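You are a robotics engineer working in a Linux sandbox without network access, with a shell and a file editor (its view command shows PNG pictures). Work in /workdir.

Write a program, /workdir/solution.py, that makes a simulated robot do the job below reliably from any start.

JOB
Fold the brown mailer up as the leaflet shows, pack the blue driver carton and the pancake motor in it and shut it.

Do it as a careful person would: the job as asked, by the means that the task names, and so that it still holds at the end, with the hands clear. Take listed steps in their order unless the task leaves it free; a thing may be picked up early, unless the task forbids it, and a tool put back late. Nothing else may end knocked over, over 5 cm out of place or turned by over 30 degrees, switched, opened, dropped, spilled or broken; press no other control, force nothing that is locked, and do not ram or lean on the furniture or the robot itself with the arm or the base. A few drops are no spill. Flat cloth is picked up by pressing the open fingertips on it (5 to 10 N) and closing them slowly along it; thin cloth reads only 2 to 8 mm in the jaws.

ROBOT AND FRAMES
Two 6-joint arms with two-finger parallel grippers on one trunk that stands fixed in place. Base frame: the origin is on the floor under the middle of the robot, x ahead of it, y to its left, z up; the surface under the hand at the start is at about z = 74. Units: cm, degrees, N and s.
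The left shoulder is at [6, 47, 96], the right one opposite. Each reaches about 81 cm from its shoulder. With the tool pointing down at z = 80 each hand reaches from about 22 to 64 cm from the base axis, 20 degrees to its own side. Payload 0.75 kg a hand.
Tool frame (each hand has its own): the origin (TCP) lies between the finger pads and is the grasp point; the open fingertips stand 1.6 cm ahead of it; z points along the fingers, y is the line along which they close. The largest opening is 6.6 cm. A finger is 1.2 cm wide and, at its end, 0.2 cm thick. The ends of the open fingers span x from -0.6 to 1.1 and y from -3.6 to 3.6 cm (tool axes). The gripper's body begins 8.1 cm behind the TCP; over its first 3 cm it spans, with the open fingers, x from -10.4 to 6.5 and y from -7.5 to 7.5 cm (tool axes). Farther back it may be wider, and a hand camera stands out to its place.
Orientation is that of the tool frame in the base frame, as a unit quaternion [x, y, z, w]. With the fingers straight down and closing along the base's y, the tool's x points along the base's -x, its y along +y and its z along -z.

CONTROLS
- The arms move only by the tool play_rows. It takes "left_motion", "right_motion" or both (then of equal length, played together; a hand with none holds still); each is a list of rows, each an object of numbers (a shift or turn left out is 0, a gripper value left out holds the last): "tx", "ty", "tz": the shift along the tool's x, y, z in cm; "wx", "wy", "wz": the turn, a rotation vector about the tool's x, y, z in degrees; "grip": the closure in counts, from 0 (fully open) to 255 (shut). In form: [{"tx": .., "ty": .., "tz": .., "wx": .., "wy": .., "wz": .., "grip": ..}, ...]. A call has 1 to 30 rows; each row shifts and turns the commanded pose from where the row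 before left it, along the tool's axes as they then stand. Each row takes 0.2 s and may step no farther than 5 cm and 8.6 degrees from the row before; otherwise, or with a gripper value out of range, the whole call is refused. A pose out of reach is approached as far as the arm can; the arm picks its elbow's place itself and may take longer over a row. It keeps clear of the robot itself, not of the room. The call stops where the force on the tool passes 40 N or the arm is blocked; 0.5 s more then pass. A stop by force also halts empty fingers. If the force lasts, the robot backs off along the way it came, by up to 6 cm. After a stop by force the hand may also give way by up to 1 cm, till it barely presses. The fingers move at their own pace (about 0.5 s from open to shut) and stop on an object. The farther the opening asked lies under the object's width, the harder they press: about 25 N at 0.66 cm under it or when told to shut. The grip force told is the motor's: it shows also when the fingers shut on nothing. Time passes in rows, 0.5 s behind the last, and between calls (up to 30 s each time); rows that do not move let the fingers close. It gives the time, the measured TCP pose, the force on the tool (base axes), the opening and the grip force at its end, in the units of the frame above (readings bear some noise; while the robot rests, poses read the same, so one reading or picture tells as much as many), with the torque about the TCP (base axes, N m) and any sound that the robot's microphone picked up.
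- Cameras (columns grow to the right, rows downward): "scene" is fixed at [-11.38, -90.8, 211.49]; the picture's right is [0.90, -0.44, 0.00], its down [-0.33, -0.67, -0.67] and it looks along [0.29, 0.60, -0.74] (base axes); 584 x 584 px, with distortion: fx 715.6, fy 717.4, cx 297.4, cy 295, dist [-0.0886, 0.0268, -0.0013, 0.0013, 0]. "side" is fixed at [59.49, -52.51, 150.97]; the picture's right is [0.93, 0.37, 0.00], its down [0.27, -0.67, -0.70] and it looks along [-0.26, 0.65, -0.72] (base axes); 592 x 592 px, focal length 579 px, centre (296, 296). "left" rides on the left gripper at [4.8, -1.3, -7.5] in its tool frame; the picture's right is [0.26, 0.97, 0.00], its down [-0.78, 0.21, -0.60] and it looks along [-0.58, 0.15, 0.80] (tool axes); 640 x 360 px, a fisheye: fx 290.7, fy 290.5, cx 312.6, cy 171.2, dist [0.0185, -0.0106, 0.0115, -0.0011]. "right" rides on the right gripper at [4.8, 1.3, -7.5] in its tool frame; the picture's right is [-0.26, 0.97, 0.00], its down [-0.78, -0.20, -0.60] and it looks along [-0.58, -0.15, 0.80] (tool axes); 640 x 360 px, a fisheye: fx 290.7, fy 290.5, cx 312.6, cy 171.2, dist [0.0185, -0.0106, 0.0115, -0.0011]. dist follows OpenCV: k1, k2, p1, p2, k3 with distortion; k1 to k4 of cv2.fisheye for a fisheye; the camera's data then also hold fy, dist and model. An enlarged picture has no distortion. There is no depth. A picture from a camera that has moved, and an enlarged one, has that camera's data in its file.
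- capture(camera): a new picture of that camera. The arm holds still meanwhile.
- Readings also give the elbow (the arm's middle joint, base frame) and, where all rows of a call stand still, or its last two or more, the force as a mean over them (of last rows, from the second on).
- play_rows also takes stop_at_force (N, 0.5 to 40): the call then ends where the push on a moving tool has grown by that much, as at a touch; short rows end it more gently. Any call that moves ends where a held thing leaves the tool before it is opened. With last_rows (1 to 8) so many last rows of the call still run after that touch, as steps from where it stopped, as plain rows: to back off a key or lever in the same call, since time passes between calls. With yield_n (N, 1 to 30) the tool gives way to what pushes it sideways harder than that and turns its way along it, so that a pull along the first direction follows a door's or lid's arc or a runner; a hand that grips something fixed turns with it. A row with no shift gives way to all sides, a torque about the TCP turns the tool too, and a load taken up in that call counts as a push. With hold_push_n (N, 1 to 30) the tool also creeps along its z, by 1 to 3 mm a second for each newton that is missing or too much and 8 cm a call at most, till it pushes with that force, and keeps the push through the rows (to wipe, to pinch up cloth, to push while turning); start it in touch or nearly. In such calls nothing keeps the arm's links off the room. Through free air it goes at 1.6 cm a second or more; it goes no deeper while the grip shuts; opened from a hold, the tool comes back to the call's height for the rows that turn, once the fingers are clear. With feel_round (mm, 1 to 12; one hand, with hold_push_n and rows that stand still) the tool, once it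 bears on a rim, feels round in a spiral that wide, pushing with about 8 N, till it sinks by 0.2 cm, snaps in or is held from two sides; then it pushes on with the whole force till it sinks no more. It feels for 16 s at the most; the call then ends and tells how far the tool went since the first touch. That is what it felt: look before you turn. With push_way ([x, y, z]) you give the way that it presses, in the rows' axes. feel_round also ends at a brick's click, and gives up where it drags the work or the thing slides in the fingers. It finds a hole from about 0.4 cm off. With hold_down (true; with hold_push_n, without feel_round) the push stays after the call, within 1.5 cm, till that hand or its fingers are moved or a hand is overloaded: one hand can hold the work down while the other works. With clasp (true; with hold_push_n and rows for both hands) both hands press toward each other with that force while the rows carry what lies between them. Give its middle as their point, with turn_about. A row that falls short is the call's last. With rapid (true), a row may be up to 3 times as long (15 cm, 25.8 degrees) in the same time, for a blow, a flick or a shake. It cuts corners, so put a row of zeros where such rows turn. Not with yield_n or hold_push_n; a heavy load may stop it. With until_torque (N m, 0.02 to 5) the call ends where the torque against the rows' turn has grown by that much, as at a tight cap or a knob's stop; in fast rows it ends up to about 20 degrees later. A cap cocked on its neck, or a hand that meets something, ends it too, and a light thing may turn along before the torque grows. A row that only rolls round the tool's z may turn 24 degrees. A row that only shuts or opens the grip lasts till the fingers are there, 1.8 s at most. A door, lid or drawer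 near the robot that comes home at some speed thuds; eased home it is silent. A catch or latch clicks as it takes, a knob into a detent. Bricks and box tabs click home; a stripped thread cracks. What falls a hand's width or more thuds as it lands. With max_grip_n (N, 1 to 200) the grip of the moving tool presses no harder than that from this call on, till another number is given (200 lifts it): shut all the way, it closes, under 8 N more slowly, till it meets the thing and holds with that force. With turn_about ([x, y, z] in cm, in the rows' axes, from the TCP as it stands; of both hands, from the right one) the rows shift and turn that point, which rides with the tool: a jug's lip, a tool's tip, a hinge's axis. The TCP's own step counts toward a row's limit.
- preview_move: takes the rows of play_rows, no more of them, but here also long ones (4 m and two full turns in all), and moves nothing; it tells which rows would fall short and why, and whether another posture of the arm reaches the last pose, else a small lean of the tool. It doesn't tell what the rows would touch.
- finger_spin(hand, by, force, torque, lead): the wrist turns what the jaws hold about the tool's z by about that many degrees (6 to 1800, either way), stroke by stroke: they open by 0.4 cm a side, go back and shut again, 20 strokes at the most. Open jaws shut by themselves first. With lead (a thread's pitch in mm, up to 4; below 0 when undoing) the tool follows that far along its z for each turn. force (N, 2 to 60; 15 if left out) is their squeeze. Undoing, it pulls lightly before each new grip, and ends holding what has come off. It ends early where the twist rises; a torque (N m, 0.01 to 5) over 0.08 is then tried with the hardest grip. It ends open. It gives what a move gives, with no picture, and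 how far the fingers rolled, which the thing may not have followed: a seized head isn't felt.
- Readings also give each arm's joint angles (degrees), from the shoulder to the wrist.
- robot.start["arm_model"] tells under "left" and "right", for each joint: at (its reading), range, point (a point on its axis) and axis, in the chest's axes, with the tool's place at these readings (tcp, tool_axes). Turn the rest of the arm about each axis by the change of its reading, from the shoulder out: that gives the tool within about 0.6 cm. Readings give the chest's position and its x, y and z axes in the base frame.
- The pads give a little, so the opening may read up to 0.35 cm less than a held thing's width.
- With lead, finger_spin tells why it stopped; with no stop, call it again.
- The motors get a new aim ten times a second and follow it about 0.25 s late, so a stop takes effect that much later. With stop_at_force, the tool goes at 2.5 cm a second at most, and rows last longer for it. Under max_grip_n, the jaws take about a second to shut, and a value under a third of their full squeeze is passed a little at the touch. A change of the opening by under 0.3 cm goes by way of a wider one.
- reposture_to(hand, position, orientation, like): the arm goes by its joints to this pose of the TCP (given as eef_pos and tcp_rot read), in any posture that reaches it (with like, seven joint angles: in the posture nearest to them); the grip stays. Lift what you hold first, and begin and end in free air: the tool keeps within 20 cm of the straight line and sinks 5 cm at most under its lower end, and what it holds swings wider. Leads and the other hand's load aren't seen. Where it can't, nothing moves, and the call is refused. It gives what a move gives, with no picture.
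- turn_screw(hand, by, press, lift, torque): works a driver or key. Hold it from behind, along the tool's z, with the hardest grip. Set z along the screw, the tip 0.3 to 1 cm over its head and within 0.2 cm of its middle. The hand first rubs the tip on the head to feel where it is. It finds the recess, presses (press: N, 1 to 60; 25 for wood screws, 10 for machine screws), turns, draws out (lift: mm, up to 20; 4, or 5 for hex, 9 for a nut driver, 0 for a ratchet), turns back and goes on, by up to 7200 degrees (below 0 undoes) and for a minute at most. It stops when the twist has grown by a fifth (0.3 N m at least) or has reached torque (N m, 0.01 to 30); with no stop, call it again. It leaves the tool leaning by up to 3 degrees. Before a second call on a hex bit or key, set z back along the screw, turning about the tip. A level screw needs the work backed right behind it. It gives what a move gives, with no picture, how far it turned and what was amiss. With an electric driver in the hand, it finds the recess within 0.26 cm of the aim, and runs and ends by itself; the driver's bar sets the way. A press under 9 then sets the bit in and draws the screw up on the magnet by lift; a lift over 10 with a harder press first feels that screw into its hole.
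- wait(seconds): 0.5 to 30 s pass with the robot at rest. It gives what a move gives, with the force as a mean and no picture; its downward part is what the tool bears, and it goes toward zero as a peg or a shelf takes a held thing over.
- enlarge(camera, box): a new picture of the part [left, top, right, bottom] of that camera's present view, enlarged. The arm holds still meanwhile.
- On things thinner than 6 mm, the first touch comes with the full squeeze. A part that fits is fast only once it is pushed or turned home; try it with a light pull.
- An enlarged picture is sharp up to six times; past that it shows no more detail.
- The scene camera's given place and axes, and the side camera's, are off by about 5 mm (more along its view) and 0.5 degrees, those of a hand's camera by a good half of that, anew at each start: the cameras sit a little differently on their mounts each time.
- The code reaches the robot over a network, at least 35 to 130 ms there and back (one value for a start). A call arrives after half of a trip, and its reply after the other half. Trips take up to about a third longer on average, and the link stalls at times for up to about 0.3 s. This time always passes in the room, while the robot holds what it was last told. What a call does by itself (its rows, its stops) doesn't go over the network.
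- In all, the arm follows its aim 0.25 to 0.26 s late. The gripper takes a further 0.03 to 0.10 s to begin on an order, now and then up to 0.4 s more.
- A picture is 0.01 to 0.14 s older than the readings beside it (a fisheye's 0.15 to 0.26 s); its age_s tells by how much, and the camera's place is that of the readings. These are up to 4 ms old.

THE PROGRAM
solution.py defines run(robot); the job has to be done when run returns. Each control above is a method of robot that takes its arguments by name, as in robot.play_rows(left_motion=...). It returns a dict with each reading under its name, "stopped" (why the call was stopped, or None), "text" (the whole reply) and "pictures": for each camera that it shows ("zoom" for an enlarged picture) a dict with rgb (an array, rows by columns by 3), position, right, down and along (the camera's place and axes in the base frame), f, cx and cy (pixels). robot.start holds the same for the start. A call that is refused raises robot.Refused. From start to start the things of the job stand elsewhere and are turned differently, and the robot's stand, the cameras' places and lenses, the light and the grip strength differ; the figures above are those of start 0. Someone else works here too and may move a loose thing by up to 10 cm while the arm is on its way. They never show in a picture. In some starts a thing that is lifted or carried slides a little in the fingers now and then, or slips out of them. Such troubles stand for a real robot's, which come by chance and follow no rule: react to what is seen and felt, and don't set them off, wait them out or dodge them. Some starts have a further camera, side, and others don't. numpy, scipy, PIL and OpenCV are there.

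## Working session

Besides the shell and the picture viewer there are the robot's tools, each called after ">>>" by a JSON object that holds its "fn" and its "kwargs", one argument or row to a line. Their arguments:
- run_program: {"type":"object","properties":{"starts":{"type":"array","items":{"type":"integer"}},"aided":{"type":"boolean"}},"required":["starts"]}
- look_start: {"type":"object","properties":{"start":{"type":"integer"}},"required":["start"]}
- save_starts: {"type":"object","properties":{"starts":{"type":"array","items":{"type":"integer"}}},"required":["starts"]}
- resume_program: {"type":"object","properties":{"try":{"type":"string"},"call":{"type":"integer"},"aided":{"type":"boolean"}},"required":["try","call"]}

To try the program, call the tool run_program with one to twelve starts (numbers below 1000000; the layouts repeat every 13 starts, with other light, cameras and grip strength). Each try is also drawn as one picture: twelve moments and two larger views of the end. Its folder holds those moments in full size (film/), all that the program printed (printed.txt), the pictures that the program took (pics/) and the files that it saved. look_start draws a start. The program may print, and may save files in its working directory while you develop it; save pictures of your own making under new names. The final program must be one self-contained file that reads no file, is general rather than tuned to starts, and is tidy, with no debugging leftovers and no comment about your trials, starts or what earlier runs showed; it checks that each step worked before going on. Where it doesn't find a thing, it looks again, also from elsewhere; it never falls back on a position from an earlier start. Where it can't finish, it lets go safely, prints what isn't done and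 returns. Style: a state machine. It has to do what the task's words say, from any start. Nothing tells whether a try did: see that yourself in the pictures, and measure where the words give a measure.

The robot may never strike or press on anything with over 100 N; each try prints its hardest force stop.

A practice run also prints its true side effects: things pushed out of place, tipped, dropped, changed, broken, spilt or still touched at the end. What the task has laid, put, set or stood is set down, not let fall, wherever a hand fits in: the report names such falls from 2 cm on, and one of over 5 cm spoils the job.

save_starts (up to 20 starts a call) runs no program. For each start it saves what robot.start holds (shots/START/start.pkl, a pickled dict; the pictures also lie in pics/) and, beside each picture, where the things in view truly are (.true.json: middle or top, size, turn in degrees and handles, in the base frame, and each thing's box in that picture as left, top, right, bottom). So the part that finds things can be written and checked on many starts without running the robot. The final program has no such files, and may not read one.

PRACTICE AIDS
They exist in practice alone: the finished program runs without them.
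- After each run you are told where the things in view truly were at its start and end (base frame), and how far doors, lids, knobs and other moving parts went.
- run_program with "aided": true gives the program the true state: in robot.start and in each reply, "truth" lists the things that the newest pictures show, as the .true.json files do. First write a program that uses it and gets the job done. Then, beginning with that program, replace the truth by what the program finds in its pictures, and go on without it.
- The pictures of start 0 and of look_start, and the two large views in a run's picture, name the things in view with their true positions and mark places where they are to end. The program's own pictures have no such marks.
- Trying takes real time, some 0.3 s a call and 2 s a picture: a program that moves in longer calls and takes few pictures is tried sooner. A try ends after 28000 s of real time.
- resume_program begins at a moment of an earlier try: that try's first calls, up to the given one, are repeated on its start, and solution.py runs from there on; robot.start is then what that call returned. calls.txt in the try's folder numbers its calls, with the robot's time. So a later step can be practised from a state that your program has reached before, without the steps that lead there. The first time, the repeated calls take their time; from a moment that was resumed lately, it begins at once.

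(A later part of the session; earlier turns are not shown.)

```bash
cd /workdir && cat src/40_job.py && cat dev/r.py
```

```text
# ---------------------------------------------------------------- the job
# Poses are written for the left hand in the mailer's axes and mirrored for the right one.

WIDE = 6.6
TIP = vec(0.4, 0, FINGER_END)
WORK_PLACE = vec(34.8, 8, 24)
SQUARE_PLACE = vec(35, 0, 0)


def tilt(out=0, back=0, spin=0):
    """Fingers down, the hand spun about them and then leaning to its own side and toward the robot."""
    return turn((-out, -back, 0)) @ rz(spin) @ DOWN


def pad(gap):
    """The end of one finger's pad; the sign of gap picks the finger."""
    return TIP + vec(0, gap / 2, 0)


def closure(gap):
    return 255 * (1 - gap / WIDE)


def other(hand):
    return HANDS[hand == "left"]


class Job(Eyes):
    def way(self, hand, point, attitude, tip=TIP, grip=None, push=(0, 0, 0), off=0):
        """The pose that puts the tool's point tip there, or off cm short of it."""
        M = np.diag([1, SIGN[hand], 1])
        R = self.box.axes @ M @ attitude @ M
        return Way(self.box.point(*M @ point) - R @ M @ tip - off * R[:, 2], R, grip, self.box.axes @ M @ push)

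    def where(self, hand, tip=TIP):
        """Where the tool's point tip is, in the terms of way."""
        M = np.diag([1, SIGN[hand], 1])
        p, R = self.arms[hand].pose
        return M @ self.box.axes.T @ (p + R @ M @ tip - self.box.point(0, 0, 0))

    def go(self, hand, path, speed=3.0, **options):
        return self.move({hand: path}, speed, **options)

    def park(self, hand, grip=None):
        return self.way(hand, (-2, 27, 14), tilt(), grip=grip)

    def press(self, hand, point, attitude, force, tip=TIP):
        """Set the tip down from just above the point and bear on it. Gives the height at which it stands."""
        self.go(hand, self.way(hand, point + 0.7 * UP, attitude, tip), 2, free=True)
        self.go(hand, [self.way(hand, point, attitude, tip), self.way(hand, point, attitude, tip, push=-force * UP)], 0.4, rest=1)
        self.show(f'pressed {self.where(hand, tip)}', (hand,))
        return self.where(hand, tip)[2]

    def lift(self, hands, by=3.0):
        goals = {hand: self.arms[hand].goal for hand in hands}
        self.move({hand: [Way(goal.p + 0.3 * UP, goal.R), Way(goal.p + by * UP, goal.R)] for hand, goal in goals.items()}, 1.5, free=True)

    def back_off(self):
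        """Draw both hands out along their fingers and raise them."""
        paths = {}
        for hand, arm in self.arms.items():
            p, R = arm.pose
            out = p - 5 * R[:, 2] * (p[2] < TABLE + 12)
            paths[hand] = [Way(out, R), Way(vec(*out[:2], max(out[2], TABLE + 10)), R)]
        self.move(paths, 1.5, free=True, max_grip_n=200)

    def drag(self, place):
        spot, attitude = vec(0, 19.5, CARD), tilt(12)
        def both(up=0, grip=None):
            return {hand: self.way(hand, spot + up * UP, attitude, grip=grip) for hand in HANDS}
        self.move(both(10, SHUT), 4, free=True, swing=True)
        self.move(both(0.7), 2, free=True)
        self.move(both(), 0.4, rest=4, hold_push_n=6)
        start, steps = self.box.place, []
        for share in (0.25, 0.5, 0.75, 1):
            self.box.place = start + share * (place - start)
            steps.append(both())
        self.move({hand: [step[hand] for step in steps] for hand in HANDS}, 0.3, rest=2, hold_push_n=6)
        self.lift(HANDS, 6)
        self.look('dragged')

    def hold(self, hand, spot, attitude, force=15, brace=0, above=9):
        """Pin the card to the table with shut fingertips, braced by brace newtons along u."""
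        self.go(hand, self.way(hand, vec(*spot, above), attitude, grip=SHUT), 4, free=True, swing=True)
        self.press(hand, vec(*spot, CARD), attitude, force)
        if brace:
            self.go(hand, self.way(hand, (*spot, CARD), attitude, push=(brace, 0, -force)))

    def hook(self, hand, pivot, axis, edge, heading, follow, force=8):
        """Start a flat flap by friction: a fingertip slides along the table into its edge, pushes on it and goes up.

        Gives the poses along the flap's arc, in which the hand turns with it for follow degrees.
        """
        pivot, outward, edge = vec(*pivot, 0), vec(cos(heading), sin(heading), 0), vec(*edge, 0)
        attitude, finger = turn(8 * np.cross(UP, outward)) @ tilt(spin=heading - 78), pad(WIDE) - (0.5, 0, 0)
        start = edge + 0.8 * outward

        def raised(angle, out=0, push=force):
            Q = turn(axis * angle)
            return self.way(hand, pivot + Q @ (edge + out * outward - pivot), turn(axis * min(angle, follow)) @ attitude, finger,
                            push=Q @ (min(1, angle / 15) * UP / 5 - outward) * push)

        self.go(hand, self.way(hand, start + 4 * UP, attitude, finger, OPEN), 4, free=True, swing=True)
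        edge[2] = self.press(hand, start, attitude, 2, finger)
        self.go(hand, [self.way(hand, edge, attitude, finger, push=-down * UP - inward * outward)
                       for down, inward in ((1, 2), (3, force), (0, force))], 0.12, rest=1)
        self.show(f'at edge {self.where(hand, finger)}')
        self.go(hand, raised(np.degrees(2 / np.linalg.norm(np.cross(axis, edge - pivot)))), 0.15)
        self.show(f'started {self.where(hand, finger)}')
        return raised

    def crease_back(self):
        self.hold("right", (0, -0.5), tilt(25, 14), 15, brace=3)
        top = 42
        raised = self.hook("left", (5.9, 0), PANELS["back"].axis, (22.65, 9.9), 19.5, top)
        self.go("left", [raised(a) for a in np.linspace(11, top, 7)], 0.8, rest=5)
        self.go("left", [raised(0.8 * top, 0, 4), raised(0.55 * top, 0, 2), raised(0.45 * top, 1, 0), raised(top, 2, 0)], 1.5, free=True)
        self.lift(["right"], 8)
        self.look('creased')

    def front_wall(self):
        hand, finger, v = "right", pad(-WIDE), 7.0

        def arc(angle, r, along=0):
            attitude = tilt(np.interp(angle, (70, 150), (6, 28)), np.interp(angle, (0, 40, 100, 150), (20, 22, 10, 2)), -90)
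            return self.way(hand, vec(-5.9 - r * cos(angle), v, r * sin(angle)), attitude, finger, push=along * vec(sin(angle), 0, cos(angle)))

        bend = self.box.angles["back"]
        self.move({hand: arc(15, 9)._replace(grip=OPEN), "left": self.way("left", (14, 2, 7), tilt(15, 5), grip=SHUT)}, 4, free=True, swing=True)
        self.go("left", self.way("left", (14, 2, 1 + 8 * sin(bend)), tilt(15, 5)), free=True)
        self.go("left", [self.way("left", (14, 2, CARD), tilt(15, 5), push=-f * UP) for f in (0, 6)], 0.6)
        self.peek('pinned', (-3, 0, 2), 14, hs=HANDS)
        reach = 6.2 - 8.4 * sin(min(bend, 13) - 2.3)
        self.go(hand, [arc(3, 7.2), arc(3, reach)], 1, rest=1)
        self.peek(f'under {self.where(hand, finger)}', (-7, -7, 2), 10, hs=HANDS)
        self.lift(["left"], 6)
        self.peek('let go', (-7, -7, 2), 10, hs=HANDS)
        spot, attitude = vec(2, -3, CARD), tilt(40, -14)
        self.go("left", [self.way("left", spot + 5 * UP, attitude), self.way("left", spot + 1.5 * UP, attitude)], free=True)
        self.go("left", [self.way("left", spot, attitude, push=-8 * UP), self.way("left", spot, attitude, push=(-2, 0, -15))], 0.4)
        self.peek(f'held {self.where(hand, finger)}', (-7, -7, 2), 10, hs=HANDS)
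        P = (-7, -7, 2)
        self.go(hand, [arc(8, min(reach, 5.3), 3), arc(22, 5.1, 4), arc(40, 5.1, 4)], 0.5)
        self.peek('40', P, 10, hs=HANDS)
        self.go(hand, [arc(a, 5.2, 4.5) for a in np.linspace(55, 135, 8)], 1)
        self.peek('135', P, 10, hs=HANDS)
        self.call("wait", seconds=5)
        self.peek(f'dwelt {self.where(hand, finger)}', P, 10, hs=HANDS)
        self.go(hand, [arc(a, 5.2) for a in (125, 110, 95, 80, 68)] + [arc(72, 11)], 1.5, free=True)
        self.box.angles["front"] = 83
        self.lift(["left"], 8)
        self.look('front done')

    def back_wall(self):
        """Carry the lid over in the open left hand, which straddles the tuck's edge."""
        hand, finger, r = "left", pad(WIDE), 19.5

        def arc(angle, v=6.5, along=0):
            lean = [np.interp(angle, (0, 100, 150), ends) for ends in ((60, 60, 46), (0, 0, -28), (0, -80, -90))]
            return self.way(hand, vec(5.9 + r * cos(angle), v, r * sin(angle)), tilt(*lean), finger, OPEN, along * vec(-sin(angle), 0, cos(angle)))

        self.hold("right", (-1, 0), tilt(30, 8), 15)
        self.peek('held', (15, 5, 4), 16, hs=HANDS)
        bend = self.box.angles["back"]
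        low = np.clip(bend - 8, 1, 60)
        self.go(hand, arc(low + 15, 14), 4, free=True, swing=True)
        self.go(hand, [arc(low, 10), arc(low)], 1.5, free=True)
        self.peek('under', (20, 8, 2), 10, hs=HANDS)
        if bend < 25:
            self.go(hand, [arc(a, along=1.3) for a in np.linspace(low + 10, 66, 6)], 2, rest=10)
            self.peek('66', hs=HANDS)
            self.go(hand, [arc(a) for a in (55, 45, 35, 27)], 2, free=True)
        self.lift(["right"], 2)
        self.go("right", self.way("right", (0, 15, 2), tilt(45)), free=True)
        self.look('hopped', hs=HANDS)
        self.press("right", vec(0, 15, CARD), tilt(45), 15)
        self.go(hand, [arc(a, along=min(1.3, (a - 30) / 30)) for a in np.linspace(35, 100, 7)], 2)
        self.peek('100', hs=HANDS)
        self.go(hand, [arc(a, along=1.4) for a in np.linspace(110, 146, 5)], 2)
        self.peek('146', hs=HANDS)
        self.call("wait", seconds=5)
        self.peek(f'dwelt {self.where(hand, finger)}', hs=HANDS)
        self.go(hand, [arc(a) for a in np.linspace(135, 72, 7)] + [arc(72, 17)], 3, free=True)
        self.box.angles["back"] = 80
        self.lift(["right"], 6)
        self.look('back done')

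    def fold_ear(self, hand, wall):
        """Sweep an ear round with shut fingers, well past the square, so that it stays about square."""
        ear, m = f"left {wall} ear", 1 if wall == "back" else -1

        def arc(angle, along=0, reach=13.8):
            point, ahead = (self.box.spot(ear, m * 9.6, reach, z, **{ear: angle}) for z in (-CARD, 1 - CARD))
            return self.way(hand, point, tilt(63, np.interp(angle, (0, 150), (-5, 15)), -72) if m > 0 else tilt(63, -12, -85), grip=SHUT, push=along * (ahead - point))

        start = self.box.angles[f"{hand} {wall} ear"] - 22
        self.go(hand, arc(start, 0, 19), 4, free=True, swing=True)
        self.go(hand, arc(start), 2, free=True)
        self.go(hand, [arc(a, 1.7) for a in np.linspace(start + 25, 152, 9)], 1)
        self.peek('bent', (0, 8 * SIGN[hand], 3), 10, hs=HANDS)
        self.call("wait", seconds=4)
        self.go(hand, [arc(130), arc(105), arc(80), arc(75, 0, 19)], 2, free=True)
        self.peek('ear', (0, 8 * SIGN[hand], 3), 10, hs=HANDS)

    def ears(self, hand):
        self.enter(other(hand), 15)
        self.look('held')
        for wall in ("front", "back"):
            self.fold_ear(hand, wall)
        self.go(hand, Way(self.arms[hand].goal.p + self.box.axes @ vec(0, 8 * SIGN[hand], 5), self.arms[hand].goal.R), free=True)
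        self.look('ears')

    def crease_side(self, hand):
        raised = self.hook(hand, (0, 16.48), vec(1, 0, 0), (0.4, 23.0), 90, 0)
        self.go(hand, [raised(a, 0, 12) for a in (24, 34, 44, 54)], 0.2, rest=8)
        self.peek('hooked', (0, 18 * SIGN[hand], 4), 10, hs=HANDS)
        self.go(hand, [raised(42, 0, 10), raised(30, 0, 5), raised(28, 1, 0), raised(35, 6, 0)], 0.6, free=True)
        self.look('let go', (0, 14 * SIGN[hand], 4), 12, hs=HANDS)

    def square(self, hand, wall):
        """Nudge a wall upright again from outside, the back one by the lid's wing: folding its ears has opened it."""
        m, r, v, attitude, over = (1, 13.3, 12, tilt(70, -15), 96) if wall == "back" else (-1, 4.5, 8.4, tilt(50), 90)

        def arc(angle, v=v):
            return self.way(hand, (m * (6.5 + r * cos(angle)), v, r * sin(angle)), attitude, grip=SHUT)

        self.go(hand, self.way(hand, (m * 9, 21, 9), attitude, grip=SHUT), 4, free=True, swing=True)
        self.go(hand, [arc(55, v + 5), arc(55)], 3, free=True)
        self.go(hand, [arc(70), arc(over)], r / 8, rest=2)
        self.peek(wall, (0, 8 * SIGN[hand], 3), 10, hs=HANDS)
        self.go(hand, [arc(80), arc(65)], r / 10)
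        self.go(hand, [arc(60, v + 5), self.way(hand, (m * 9, 21, 9), attitude)], 3, free=True)

    def side_wall(self, hand):
        """One hand raises the side flap and bears on its top, the other rolls the inner wall down till its tabs click."""
        P = (0, 9 * SIGN[hand], 4)
        roller = other(hand)

        def outside(v, z, out=58, down=0):
            return self.way(hand, (2.3, v, z), tilt(out, 6), grip=SHUT, push=-down * UP)

        def inside(v, z, outward=0, down=0):
            return self.way(roller, (-1.5, -v, z), tilt(27, 8, 90), TIP + (0.5, 0, 0), push=(0, -outward, -down))

        self.go(hand, outside(26, 10, 50), 4, free=True, swing=True)
        self.go(hand, [outside(24, 1.6, 50), outside(21.5, 1.2, 50)], 2, free=True)
        self.go(hand, [outside(18.7, 1.4, 50), outside(17.4, 3.6, 55), outside(15.9, 5.9), outside(13.3, 7.9), outside(10, 9), outside(8, 8.3), outside(7.8, 7.2, down=5)], 0.8)
        self.peek('up', P, 9, hs=HANDS)
        self.go(roller, [self.way(roller, (-1.2, 3.3, z), tilt(20, 8, 90)) for z in (0.6, 4)] + [inside(0, 10), inside(4.5, 9.5)], 2, free=True)
        self.peek('over', P, 9, hs=HANDS)
        for a, b in (((8, 7.2, 58, 10), (4.5, 6.5, 0, 3)), ((8.2, 7.2, 58, 14), (5, 4.5, 1, 3)), ((8.2, 7.1, 58, 18), (6, 2.9, 2, 3)), ((8.2, 7, 58, 22), (7.3, 1.9, 4, 2)),
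                     ((8.2, 6.9, 58, 24), (8.4, 1.5, 5, 1)), ((8.2, 6.8, 58, 24), (9, 1.4, 7, 1)), ((8.2, 6.6, 58, 28), (9, 1.4, 7, 1))):
            try:
                self.move({hand: outside(*a), roller: inside(*b)}, 0.4, rest=3)
            except Trouble:
                pass
            self.peek(f'{a} {b}', P, 9, hs=HANDS)

    def enter(self, hand, force):
        """Pin the floor between the standing walls."""
        self.go(hand, self.way(hand, (-1.2, 26, 12), tilt(20, 8, 90), grip=SHUT), 4, free=True, swing=True)
        self.hold(hand, (-1.2, 3.3), tilt(20, 8, 90), force, above=11)

    def leave(self, hand):
        self.go(hand, [self.way(hand, (-1.2, v, z), tilt(20, 8, 90)) for v, z in ((3.3, 0.6), (4, 10), (26, 12))], free=True)

    def shift(self, hand, at, to, yaw):
        R = rz(yaw) @ DOWN
        def over(xy, z, grip=None):
            return Way(vec(*xy, TABLE + FINGER_END + z), R, grip)
        self.go(hand, over(at, 8, OPEN), 4, free=True, swing=True)
        self.go(hand, over(at, 0.35), 2, free=True)
        self.go(hand, over(at, 0.35, SHUT), rest=4, max_grip_n=15)
        self.go(hand, [over(at, 1.5), over(to, 1.5), over(to, 0.3)], 2)
        self.go(hand, over(to, 0.3, OPEN), rest=2)
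        self.go(hand, over(to, 10), 3, free=True, max_grip_n=200)

def run(robot):
    j=Job(robot); j.look('start',(0,0,3),10)
    if MOCK:
        j.box=Mailer(35,0,0,{'front':88,'back':88,'lid':4,'right inner':26,**{f'{a} {b} ear':88 for a in HANDS for b in ('front','back')}})
        j.move({'left':j.way('left',(-1.2,2,1),tilt(20,4,90),grip=SHUT),'right':j.way('right',(0,27,7),tilt(8,0,12))},swing=True)
    j.lift(['left'],2); j.go('left',j.way('left',(-1.2,3.3,2),tilt(20,8,90)),free=True)
    j.press('left',vec(-1.2,3.3,CARD),tilt(20,8,90),15)
    j.moving={'right outer','right top','right inner'}
    j.side_wall('right')
    j.call('wait',seconds=5); j.peek('waited',(0,-9,4),9,hs=HANDS)
```

```bash
cd /workdir && cat src/00_head.py src/10_arm.py src/20_mailer.py dev/dbg.py dev/b.sh dev/o.sh
```

```text
from collections import namedtuple

import cv2
import numpy as np
from scipy.spatial.transform import Rotation

TABLE = 74.0
HANDS = ("left", "right")
SIGN = {"left": 1, "right": -1}
OPEN, SHUT = 0, 255


class Trouble(Exception):
    """A step did not work out."""


# ---------------------------------------------------------------- geometry

def vec(*a):
    return np.array(a, float)


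def unit(v):
    v = np.asarray(v, float)
    return v / np.linalg.norm(v)


def turn(v):
    """Rotation matrix of a rotation vector in degrees."""
    return cv2.Rodrigues(np.radians(np.asarray(v, float)))[0]


def turn_of(R):
    return np.degrees(Rotation.from_matrix(R).as_rotvec())


def rx(a):
    return turn((a, 0, 0))


def ry(a):
    return turn((0, a, 0))


def rz(a):
    return turn((0, 0, a))


def cos(a):
    return np.cos(np.radians(a))


def sin(a):
    return np.sin(np.radians(a))


def wrap(a):
    return (a + 180) % 360 - 180


def skew(v):
    return np.array([[0, -v[2], v[1]], [v[2], 0, -v[0]], [-v[1], v[0], 0]])


DOWN = np.diag([-1.0, 1.0, -1.0])
UP = vec(0, 0, 1)


# ---------------------------------------------------------------- the arms

UPPER_ARM, FOREARM, HAND, KINK = 30.594, 30.0, 20.0, 11.31
FINGER_END = 1.6
SOFTNESS = vec(0.7, 0.2, 0.22, 1.2, 0.5, 3.0)  # degrees for each N m
LIMITS = np.array([[-175, -104, 2, -175, -105, -175], [175, 70, 178, 175, 126, 175]], float)


def shoulder(hand):
    return vec(6, 47 * SIGN[hand], 96)


def links(hand, q):
    """TCP pose, joint axes and points on these axes for joint angles q."""
    m = -SIGN[hand]
    waist = rz(m * q[0])
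    fore = waist @ ry(q[1] + q[2])
    rolled = fore @ rz(m * q[3])
    R = rolled @ ry(q[4]) @ rz(m * q[5])
    top = shoulder(hand)
    elbow = top + UPPER_ARM * waist @ vec(sin(q[1] + KINK), 0, cos(q[1] + KINK))
    wrist = elbow + FOREARM * fore[:, 2]
    axes = np.array([m * UP, waist[:, 1], waist[:, 1], m * fore[:, 2], rolled[:, 1], m * R[:, 2]])
    return wrist + HAND * R[:, 2], R, axes, np.array([top, top, elbow, wrist, wrist, wrist])


def forward(hand, q):
    return links(hand, q)[:2]


def inverse(hand, p, R, near=None):
    m = -SIGN[hand]
    w = p - HAND * R[:, 2] - shoulder(hand)
    heading = np.degrees(np.arctan2(w[1], w[0]))
    bend = np.arccos(np.clip((w @ w - UPPER_ARM ** 2 - FOREARM ** 2) / (2 * UPPER_ARM * FOREARM), -1, 1))
    lean = np.arctan2(np.hypot(w[0], w[1]), w[2]) - np.arctan2(FOREARM * np.sin(bend), UPPER_ARM + FOREARM * np.cos(bend))
    lean, bend = np.degrees(lean) - KINK, np.degrees(bend) + KINK
    M = (rz(heading) @ ry(lean + bend)).T @ R
    a, b, c = np.degrees([np.arctan2(M[1, 2], M[0, 2]), np.arccos(np.clip(M[2, 2], -1, 1)), np.arctan2(M[2, 1], -M[2, 0])])
    if near is None:
        return vec(m * heading, lean, bend, m * a, b, m * c)
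    both = [vec(m * heading, lean, bend, m * (a + k), s * b, m * (c + k)) for k, s in ((0, 1), (180, -1))]
    for q in both:
        q[[3, 5]] = near[[3, 5]] + wrap(q[[3, 5]] - near[[3, 5]])
    return min(both, key=lambda q: np.abs(q - near).sum())


def jacobian(hand, q):
    """TCP shift (cm) and turn (degrees) per degree of each joint."""
    p, _, axes, points = links(hand, q)
    return np.vstack([np.radians(np.cross(axes, p - points)).T, axes.T])


def weight(hand, q):
    """Rough torque of gravity on each joint, in N m."""
    _, R, axes, pts = links(hand, q)
    masses = ((0.8, 0.25 * pts[0] + 0.75 * pts[2], 2), (0.9, (pts[2] + pts[3]) / 2, 3), (1.0, pts[3] + 8 * R[:, 2], 5))
    torque = np.zeros(6)
    for kg, at, n in masses:
        torque[:n] -= 0.0981 * kg * np.cross(axes[:n], at - pts[:n])[:, 2]
    return torque


def true_pose(hand, q, cal):
    """Where the tool really is for joint readings q. cal: joint offsets, camera mount, flex, base."""
    p, R = forward(hand, q + joint_error(hand, q, cal))
    Q = turn(cal[18:21])
    return shoulder(hand) + Q @ (p - shoulder(hand)) + cal[15:18], Q @ R


def joint_error(hand, q, cal):
    return cal[:6] + weight(hand, q) * vec(0, cal[12], cal[13], cal[14], cal[14], 0)


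Way = namedtuple("Way", "p R grip push", defaults=(None, np.zeros(3)))


class Arm:
    """One arm: its calibration, and a learnt model of how its soft joints trail their command."""

    def __init__(self, hand, reading):
        self.hand = hand
        self.cal = np.zeros(21)
        self.read(reading)
        self.lag = vec(0.1, 0.17, 0.23, 0.21, 0.27, 0.1, 0.08, 0.055, 0.14, 0.065, 0.45)
        self.cov = np.diag(np.r_[np.zeros(6), np.full(6, 0.06), 0.015, 0.02, 0.02, 0.03, 0.2] ** 2)
        self.way = np.zeros(6)
        self.run = np.zeros(6)
        self.restart(forward(hand, self.q - self.trail(self.q) @ self.lag), 0.5)

    def read(self, reading):
        self.tcp = vec(*reading[self.hand + "_eef_pos"]), Rotation.from_quat(reading[self.hand + "_tcp_rot"]).as_matrix()
        self.q = inverse(self.hand, *self.tcp, vec(*reading[self.hand + "_joint angles"])[[0, 1, 3, 4, 5, 6]])
        self.gap = reading[self.hand + "_finger_gap"]
        self.force = vec(*reading[self.hand + "_wrist_force"])

    @property
    def pose(self):
        return true_pose(self.hand, self.q, self.cal)

    @property
    def goal(self):
        return Way(*true_pose(self.hand, self.q_goal, self.cal), None, self.push)

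    def restart(self, command, doubt):
        """Take up a commanded pose that is known only to within doubt."""
        self.command, self.q_goal, self.push = command, self.q, np.zeros(3)
        self.cov[:6] = 0
        self.cov[:, :6] = 0
        self.cov[:6, :6] = np.eye(6) * doubt ** 2
        self.run[:] = 0

    def joints(self, p, R, near=None):
        """The joint readings at which the tool really has this pose."""
        Q, top = turn(self.cal[18:21]), shoulder(self.hand)
        q = inverse(self.hand, top + Q.T @ (p - self.cal[15:18] - top), Q.T @ R, near)
        return q - joint_error(self.hand, q, self.cal)

    def trail(self, q):
        """Joint lag as a linear function of self.lag: friction, its growth with load, and sag."""
        g = weight(self.hand, q)
        M = np.zeros((6, 11))
        M[:, :6] = -np.diag(self.way)
        M[1, 6], M[2, 7] = -self.way[1] * abs(g[1]), -self.way[2] * abs(g[2])
        M[1, 8], M[2, 9], M[3, 10], M[4, 10] = g[1:5]
        return M

    def row(self, q, push):
        """The row that brings the joints to q in spite of their lag, pushing with this force at the fingertips."""
        step = q - self.q_goal
        self.way = np.clip(self.way + step / 0.08, -1, 1)
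        self.run = np.where(step * self.run < 0, 0, self.run) + step
        self.q_goal, self.push = q, push
        p, R, axes, points = links(self.hand, q)
        wind_up = SOFTNESS * (np.cross(axes, p + FINGER_END * R[:, 2] - points) @ push) / 100
        (p0, R0), (p1, R1) = self.command, forward(self.hand, q - self.trail(q) @ self.lag + wind_up)
        shift, spin = R0.T @ (p1 - p0), turn_of(R0.T @ R1)
        shift, spin = shift / max(1, np.linalg.norm(shift) / 4.95), spin / max(1, np.linalg.norm(spin) / 8.5)
        self.command = p0 + R0 @ shift, R0 @ turn(spin)
        carry = np.eye(17)
        carry[:3, 3:6] = -np.radians(skew(R0 @ shift))
        self.cov = carry @ self.cov @ carry.T
        return dict(zip(("tx", "ty", "tz", "wx", "wy", "wz"), map(float, np.r_[shift, spin])))

    def learn(self):
        """Kalman update of the commanded pose and the lag from a reading taken in free air."""
        q = inverse(self.hand, *self.command, self.q)
        M, J = self.trail(q), jacobian(self.hand, self.q)
        p, R = forward(self.hand, q + M @ self.lag)
        miss = np.r_[self.tcp[0] - p, turn_of(self.tcp[1] @ R.T)]
        if np.linalg.norm(miss[:3]) > 1:
            self.cov[:6, :6] += np.eye(6)
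        H = np.hstack([np.eye(6), J @ M])
        spread = np.where(np.abs(self.run) > 0.3, 0.14, 0.4)
        noise = J @ np.diag(spread ** 2) @ J.T + np.diag(vec(0.02, 0.02, 0.02, 0.08, 0.08, 0.08) ** 2)
        self.cov[:6, :6] += np.eye(6) * 0.02 ** 2
        K = self.cov @ H.T @ np.linalg.inv(H @ self.cov @ H.T + noise)
        x = K @ miss
        self.cov = (np.eye(17) - K @ H) @ self.cov
        self.command = self.command[0] + x[:3], turn(x[3:6]) @ self.command[1]
        self.lag = self.lag + x[6:]

    def leg(self, q, push, end, swing):
        """The joints along the way from q to end, as a function of the share gone, and that way's size."""
        p, R = true_pose(self.hand, q, self.cal)
        shift, spin = end.p - p, turn_of(R.T @ end.R)
        if swing:
            step = self.joints(end.p, end.R) - q

            def along(s, near=None):
                now = q + s * step
                for _ in range(4):
                    now[:3] += np.linalg.solve(jacobian(self.hand, now)[:3, :3], p + s * shift - true_pose(self.hand, now, self.cal)[0])
                return now, push + s * (end.push - push)

            turns = [forward(self.hand, along(s)[0])[1] for s in np.linspace(0, 1, 6)]
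            rate = 5 * max(np.linalg.norm(turn_of(a.T @ b)) for a, b in zip(turns, turns[1:]))
            return along, (np.linalg.norm(shift), max(rate, np.abs(step).max() / 1.5))
        size = max(np.linalg.norm(shift), np.linalg.norm(end.push - push) / 10), np.linalg.norm(spin)
        return lambda s, near: (self.joints(p + s * shift, R @ turn(s * spin), near), push + s * (end.push - push)), size


class Rig:
    """Both arms, moved through waypoints given as true poses."""

    def __init__(self, robot):
        self.robot = robot
        self.arms = {hand: Arm(hand, robot.start) for hand in HANDS}
        self.heard = ""

    def call(self, name, **arguments):
        reply = getattr(self.robot, name)(**arguments)
        if "left_eef_pos" in reply:
            for arm in self.arms.values():
                arm.read(reply)
        self.heard += " ".join(line for line in reply["text"].split("\n") if "click" in line)
        return reply

    def move(self, paths, speed=3.0, free=False, swing=False, rest=0, **options):
        """Play waypoint lists, in step for both hands.

        speed is in cm a row. free: it ends in the air, so the lag can be learnt. swing: the wrist turns by its joints.
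        """
        paths = {hand: path if isinstance(path, list) else [path] for hand, path in paths.items()}
        tracks = {hand: [(self.arms[hand].q_goal, self.arms[hand].push, None)] for hand in paths}
        count = max(map(len, paths.values()))
        for i in range(count):
            ends = {hand: path[min(i, len(path) - 1)] for hand, path in paths.items()}
            legs = {hand: self.arms[hand].leg(*tracks[hand][-1][:2], end, swing) for hand, end in ends.items()}
            length = max(max(cm / speed, degrees / min(7, 2 + 3 * speed)) for _, (cm, degrees) in legs.values())
            shares = list(np.linspace(0, 1, max(1, int(np.ceil(length))) + 1)[1:])
            if free and i == count - 1 and speed > 1 and length > 0.5:
                shares[-1:] = [1 - k / len(shares) for k in (0.35, 0.12, 0)]
            for hand, (along, _) in legs.items():
                for s in shares:
                    tracks[hand].append(along(s, tracks[hand][-1][0]) + (ends[hand].grip,))
        tracks = {hand: track[1:] + track[-1:] * rest for hand, track in tracks.items()}
        for first in range(0, len(next(iter(tracks.values()))), 30):
            motion = {hand + "_motion": [dict(self.arms[hand].row(q, push), **({} if grip is None else {"grip": int(grip)}))
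                                         for q, push, grip in track[first:first + 30]] for hand, track in tracks.items()}
            reply = self.call("play_rows", **motion, **options)
            if reply["stopped"]:
                for arm in self.arms.values():
                    arm.restart(arm.tcp, 1.0)
                raise Trouble(reply["stopped"])
        for hand in paths:
            if "hold_push_n" in options:
                self.arms[hand].cov[:3, :3] += np.eye(3)
            if free:
                self.arms[hand].learn()


# ---------------------------------------------------------------- the mailer
# Its own axes: u runs from the front wall to the lid, v to the left, z up from the table.

CARD = 0.3
Panel = namedtuple("Panel", "parent pivot axis outline")


def cut_blank():
    panels = {}

    def add(name, parent, pivot, axis, outline):
        panels[name] = Panel(parent, vec(*pivot, 0), vec(*axis, 0), np.array(outline, float))

    def both_halves(half):
        return half + [(u, -v) for u, v in half[::-1] if v]

    add("floor", None, (0, 0), (0, 0), both_halves([(-5.9, 9.83), (5.9, 9.83)]))
    add("front", "floor", (-5.9, 0), (0, 1), both_halves([(-5.9, 9.48), (-12.19, 9.48), (-12.19, 1.05), (-11.45, 0.74), (-11.14, 0)]))
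    add("back", "floor", (5.9, 0), (0, -1), both_halves([(5.9, 9.48), (12.23, 9.48)]))
    add("lid", "back", (12.23, 0), (0, -1), both_halves([(12.23, 8.72), (23.65, 8.72)]))
    add("tuck", "lid", (23.65, 0), (0, -1), both_halves([(23.65, 8.27), (27.4, 8.27), (28.4, 8.0), (29.1, 7.3), (29.38, 6.3)]))
    ear = [(6.23, 9.48), (12.03, 9.48), (11.82, 12.55), (10.4, 15.08), (6.65, 15.08), (6.23, 14.62)]
    inner = [(5.68, 16.82), (5.35, 23.0), (4.28, 23.0), (4.1, 23.33), (2.2, 23.33), (2.03, 23.0)]
    wing = [(12.48, 8.72), (23.07, 8.72), (21.15, 14.15), (17.35, 14.15), (15.4, 12.9), (13.8, 11.5), (12.8, 10.05)]
    for side, m in SIGN.items():
        for name, parent, v, outline in (
                ("front ear", "front", 9.48, [(-u, v) for u, v in ear]),
                ("back ear", "back", 9.48, ear),
                ("outer", "floor", 9.83, [(-6.05, 9.83), (6.05, 9.83), (6.05, 16.14), (-6.05, 16.14)]),
                ("top", side + " outer", 16.14, [(-5.68, 16.14), (5.68, 16.14), (5.68, 16.82), (-5.68, 16.82)]),
                ("inner", side + " top", 16.82, inner + [(-u, v) for u, v in inner[::-1]]),
                ("wing", "lid", 8.72, wing)):
            add(side + " " + name, parent, (0, m * v), (m, 0), [(u, m * w) for u, w in outline])
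    return panels


PANELS = cut_blank()
HINGES = list(PANELS)[1:]


class Mailer:
    """The mailer's place on the table and the angles of its creases (0 is flat)."""

    def __init__(self, x, y, yaw, angles=None):
        self.place = vec(x, y, yaw)
        self.angles = {**dict.fromkeys(HINGES, 0.0), **(angles or {})}

    def copy(self, **angles):
        return Mailer(*self.place, {**self.angles, **angles})

    @property
    def axes(self):
        return rz(self.place[2])

    def point(self, u, v, z):
        return vec(*self.place[:2], TABLE) + self.axes @ vec(u, v, z)

    def frames(self):
        """For each panel the turn and shift that take it from the flat blank to where it is."""
        frames = {"floor": (self.axes, self.point(0, 0, CARD / 2))}
        for name in HINGES:
            panel = PANELS[name]
            R, t = frames[panel.parent]
            Q = turn(panel.axis * self.angles[name])
            frames[name] = R @ Q, t + R @ (panel.pivot - Q @ panel.pivot)
        return frames

    def spot(self, name, u, v, z=0, **angles):
        """Where, in the mailer's axes, the point u, v, z of a flat panel has got to, or would with other angles."""
        R, t = Mailer(0, 0, 0, {**self.angles, **{key.replace("_", " "): a for key, a in angles.items()}}).frames()[name]
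        return R @ vec(u, v, z) + t - TABLE * UP


import pickle, time, builtins
np.set_printoptions(precision=2,suppress=True,linewidth=200)
_out=open('out.txt','w')
def print(*a):
    _out.write(' '.join(map(str,a))+'\n'); _out.flush()
LONG={'front wall':'front','back wall':'back','lid':'lid','tuck flap':'tuck'}
for s_ in HANDS:
    for a_,b_ in (('front ear','front ear'),('back ear','back ear'),('outer wall','outer'),('wall top','top'),('inner wall','inner'),('lid wing','wing')): LONG[s_+' '+a_]=s_+' '+b_
SHORT={n:(n[0].upper()+''.join(w[0] for w in n.split()[1:]) if n not in('lid','tuck') else n) for n in HINGES}
class DRig(Rig):
    def __init__(s,robot):
        Rig.__init__(s,robot); s.T={}; s.n=0; s.A={}
        s.cams={c:{k:v for k,v in p.items() if k!='rgb'} for c,p in robot.start.get('pictures',{}).items()}
        s.note(robot.start)
    def note(s,r):
        s.fresh={t['name'].replace('brown mailer ',''):t for t in r.get('truth',[])}; s.T.update(s.fresh); s.t=r.get('time_s',getattr(s,'t',0))
        s.A.update({LONG[n]:t['now'] for n,t in s.fresh.items() if 'now' in t})
    def call(s,name,**k):
        r=Rig.call(s,name,**k); s.n+=1; s.note(r)
        if r['stopped']: print('STOP',s.n,r['stopped'][:110] if not VERBOSE else r['text'])
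        for l in r['text'].split('\n'):
            if 'sound' in l or 'click' in l or 'thud' in l or 'short' in l or 'heard' in l: print('   NOTE',s.n,l[:200])
        return r
    def move(s,*a,**k):
        s.swinging=k.get('swing',False); return Rig.move(s,*a,**k)
    def angles(s):
        m=s.T.get('brown mailer')
        if not m: return ''
        return f"box {m['centre']} {m['yaw']+90} t{m['tilt']} "+' '.join(f"{SHORT[LONG[n]]}={t['now']:.1f}" for n,t in sorted(s.fresh.items()) if 'now' in t and abs(t['now'])>=(1.5 if n.split()[-1] in ('ear','wing') else .6))
    def show(s,tag,hs=HANDS,ang=False):
        print(f'[{s.n} {s.t:.0f}s] {tag}',*[f'| {h[0]} e={s.arms[h].pose[0]-s.arms[h].goal[0]} F={s.arms[h].force.round().astype(int)}' for h in hs],'| '+s.angles() if ang else '')
    def zoom(s,P,half,cam='scene'):
        c=s.cams[cam]; u,v=project(c,P); k=half*c['f']/np.linalg.norm(P-c['position'])
        return s.call('enlarge',camera=cam,box=[int(max(0,u-k)),int(max(0,v-k)),int(min(583,u+k)),int(min(583,v+k))])
    def true_box(s):
        m=s.T['brown mailer']; return Mailer(*m['centre'][:2],m['yaw']+90,s.A)
MOCK=False; VERBOSE=False
class Eyes(DRig):
    START=7
    def __init__(s,robot):
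        DRig.__init__(s,robot); robot.job=s; s.moving=set(); s.box=Mailer(*WORK_PLACE)
        if not MOCK:
            for h in HANDS: s.arms[h].cal=np.array(CALFIX[(s.START,h)])
            if 'brown mailer' in s.T: s.box=s.true_box()
    def look(s,tag='',P=(0,0,3),half=22,cam='scene',hs=(),keep=False):
        if MOCK: return
        if cam in HANDS or cam not in s.cams:
            r=s.call('capture',camera=cam)
            if cam not in HANDS: s.cams[cam]={k:v for k,v in r['pictures'][cam].items() if k!='rgb'}
        else: s.zoom(s.box.point(*P),half,cam)
        s.show(tag,hs,True)
        if not keep and 'brown mailer' in s.T:
            b=s.true_box(); s.box=Mailer(*b.place,{**s.box.angles,**s.A})
    def on(s,hand,tip,panel):
        if MOCK: return ''
        s.zoom(s.box.point(10,0,3),20); b=s.true_box(); b.place=s.box.place; R,t=b.frames()[panel]; p,Q=s.arms[hand].pose
        return R.T@(p+Q@(tip*(1,SIGN[hand],1))-t)
    def peek(s,*a,**k): s.look(*a,keep=True,**k)

def attempt(j,f,*a,n=2,**k):
    for i in range(n):
        try: return f(*a,**k)
        except Trouble as e:
            print('TROUBLE',str(e)[:80]); j.peek('trouble'); j.back_off(); j.look('backed off')
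    raise SystemExit
#!/bin/bash
cd /workdir; cat src/00_head.py src/10_arm.py src/20_mailer.py dev/proj.py dev/calfix.py dev/dbg.py src/40_job.py "$@" > solution.py
#!/bin/bash
cd /workdir; d=$(ls -d runs/* | tail -1); cat $d/out.txt; tail -5 $d/printed.txt; python3 dev/m.py - "${1:--}" ${2:-400}; date +%T
```

>>> {"fn": "resume_program", "kwargs": {
  "try": "061_start7",
  "call": 176,
  "aided": true
}}

```text
start 7: the program ran to its end; ended at 387 s after 27 calls; force stops 1, the hardest at 40 N; side effects: spares box right inner is still touched; picture: runs/069_start7/film.png
truly, at the start (base frame, cm): brown mailer middle [30.1, 9.2, 74.1], turned -80.0 degrees; blue driver carton middle [46.9, 43.0, 74.9], turned -20.0 degrees; brown mailer inside top [30.5, 9.3, 74.3], turned -80.0 degrees; pancake motor middle [35.3, -25.2, 74.9], turned -84.0 degrees; brown mailer left lid wing middle [45.8, 23.3, 74.1], turned to 0.0 degrees (shut 90.0, open 0.0); brown mailer right outer wall middle [32.4, -3.6, 74.1], turned to -0.0 degrees (shut 90.0, open 0.0); brown mailer right front ear middle [23.5, -4.3, 74.1], turned to -0.0 degrees (shut 90.0, open 0.0); brown mailer right wall top middle [33.0, -7.0, 74.1], turned to 0.0 degrees (shut 90.0, open 0.0); brown mailer left back ear middle [36.7, 22.7, 74.1], turned to 0.0 degrees (shut 90.0, open 0.0); brown mailer right inner wall middle [33.7, -10.4, 74.1], turned to 0.0 degrees (shut 90.0, open 0.0); brown mailer front wall middle [21.2, 7.6, 74.1], turned to 0.0 degrees (shut 90.0, open 0.0); brown mailer right back ear middle [41.0, -1.1, 74.1], turned to 0.0 degrees (shut 90.0, open 0.0); brown mailer left inner wall middle [26.5, 28.8, 74.1], turned to 0.0 degrees (shut 90.0,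 open 0.0); brown mailer left wall top middle [27.2, 25.4, 74.1], turned to 0.0 degrees (shut 90.0, open 0.0); brown mailer back wall middle [39.0, 10.8, 74.1], turned to -0.0 degrees (shut 90.0, open 0.0); brown mailer left outer wall middle [27.8, 22.0, 74.1], turned to -0.0 degrees (shut 90.0, open 0.0)
truly, at the end (base frame, cm): brown mailer middle [32.3, -1.9, 74.1], turned -64.0 degrees; blue driver carton middle [46.9, 43.0, 74.9], turned -20.0 degrees; brown mailer inside top [32.6, -1.7, 74.3], turned -64.0 degrees; pancake motor middle [35.1, -42.9, 74.9], turned -84.0 degrees; brown mailer right wall top middle [37.2, -12.1, 80.6], turned to 8.4 degrees (shut 90.0, open 0.0); brown mailer right inner wall middle [35.9, -9.3, 80.4], turned to 104.4 degrees (shut 90.0, open 0.0); brown mailer right back ear middle [40.0, -8.9, 77.6], turned to 86.2 degrees (shut 90.0, open 0.0); brown mailer right outer wall middle [36.9, -11.4, 77.2], turned to 77.1 degrees (shut 90.0, open 0.0); brown mailer right front ear middle [33.0, -12.1, 77.6], turned to 90.2 degrees (shut 90.0, open 0.0); brown mailer right lid wing middle [44.1, -8.4, 86.1], turned to 1.4 degrees (shut 90.0, open 0.0); brown mailer front wall middle [26.5, -4.7, 77.2], turned to 79.8 degrees (shut 90.0, open 0.0); brown mailer back wall middle [38.1, 0.9, 77.3], turned to 78.7 degrees (shut 90.0, open 0.0); brown mailer lid middle [39.4, 1.5, 86.0], turned to 3.9 degrees (shut 90.0, open 0.0); brown mailer left front ear middle [24.7, 5.0, 77.6], turned to 89.4 degrees (shut 90.0, open 0.0); brown mailer left back ear middle [31.6, 8.5, 77.6], turned to 86.3 degrees (shut 90.0, open 0.0); brown mailer tuck flap middle [40.3, 2.0, 94.5], turned to 0.3 degrees (shut 90.0, open 0.0)
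truly, parts that move: brown mailer left lid wing turns from 90 (shut) to 0 (open) degrees: 0 at the start, 0 to 1 on the way, 1 at the end; brown mailer right outer wall turns from 90 (shut) to 0 (open) degrees: -0 at the start, -0 to 81.4 on the way, 77.1 at the end; brown mailer right front ear turns from 90 (shut) to 0 (open) degrees: -0 at the start, -0 to 90.8 on the way, 90.2 at the end; brown mailer right wall top turns from 90 (shut) to 0 (open) degrees: 0 at the start, 0 to 13.7 on the way, 8.4 at the end; brown mailer left back ear turns from 90 (shut) to 0 (open) degrees: 0 at the start, 0 to 86.3 on the way, 86.3 at the end; brown mailer right inner wall turns from 90 (shut) to 0 (open) degrees: 0 at the start, 0 to 104.9 on the way, 104.4 at the end; brown mailer front wall turns from 90 (shut) to 0 (open) degrees: 0 at the start, 0 to 80.4 on the way, 79.8 at the end; brown mailer right back ear turns from 90 (shut) to 0 (open) degrees: 0 at the start, 0 to 88.8 on the way, 86.2 at the end
```

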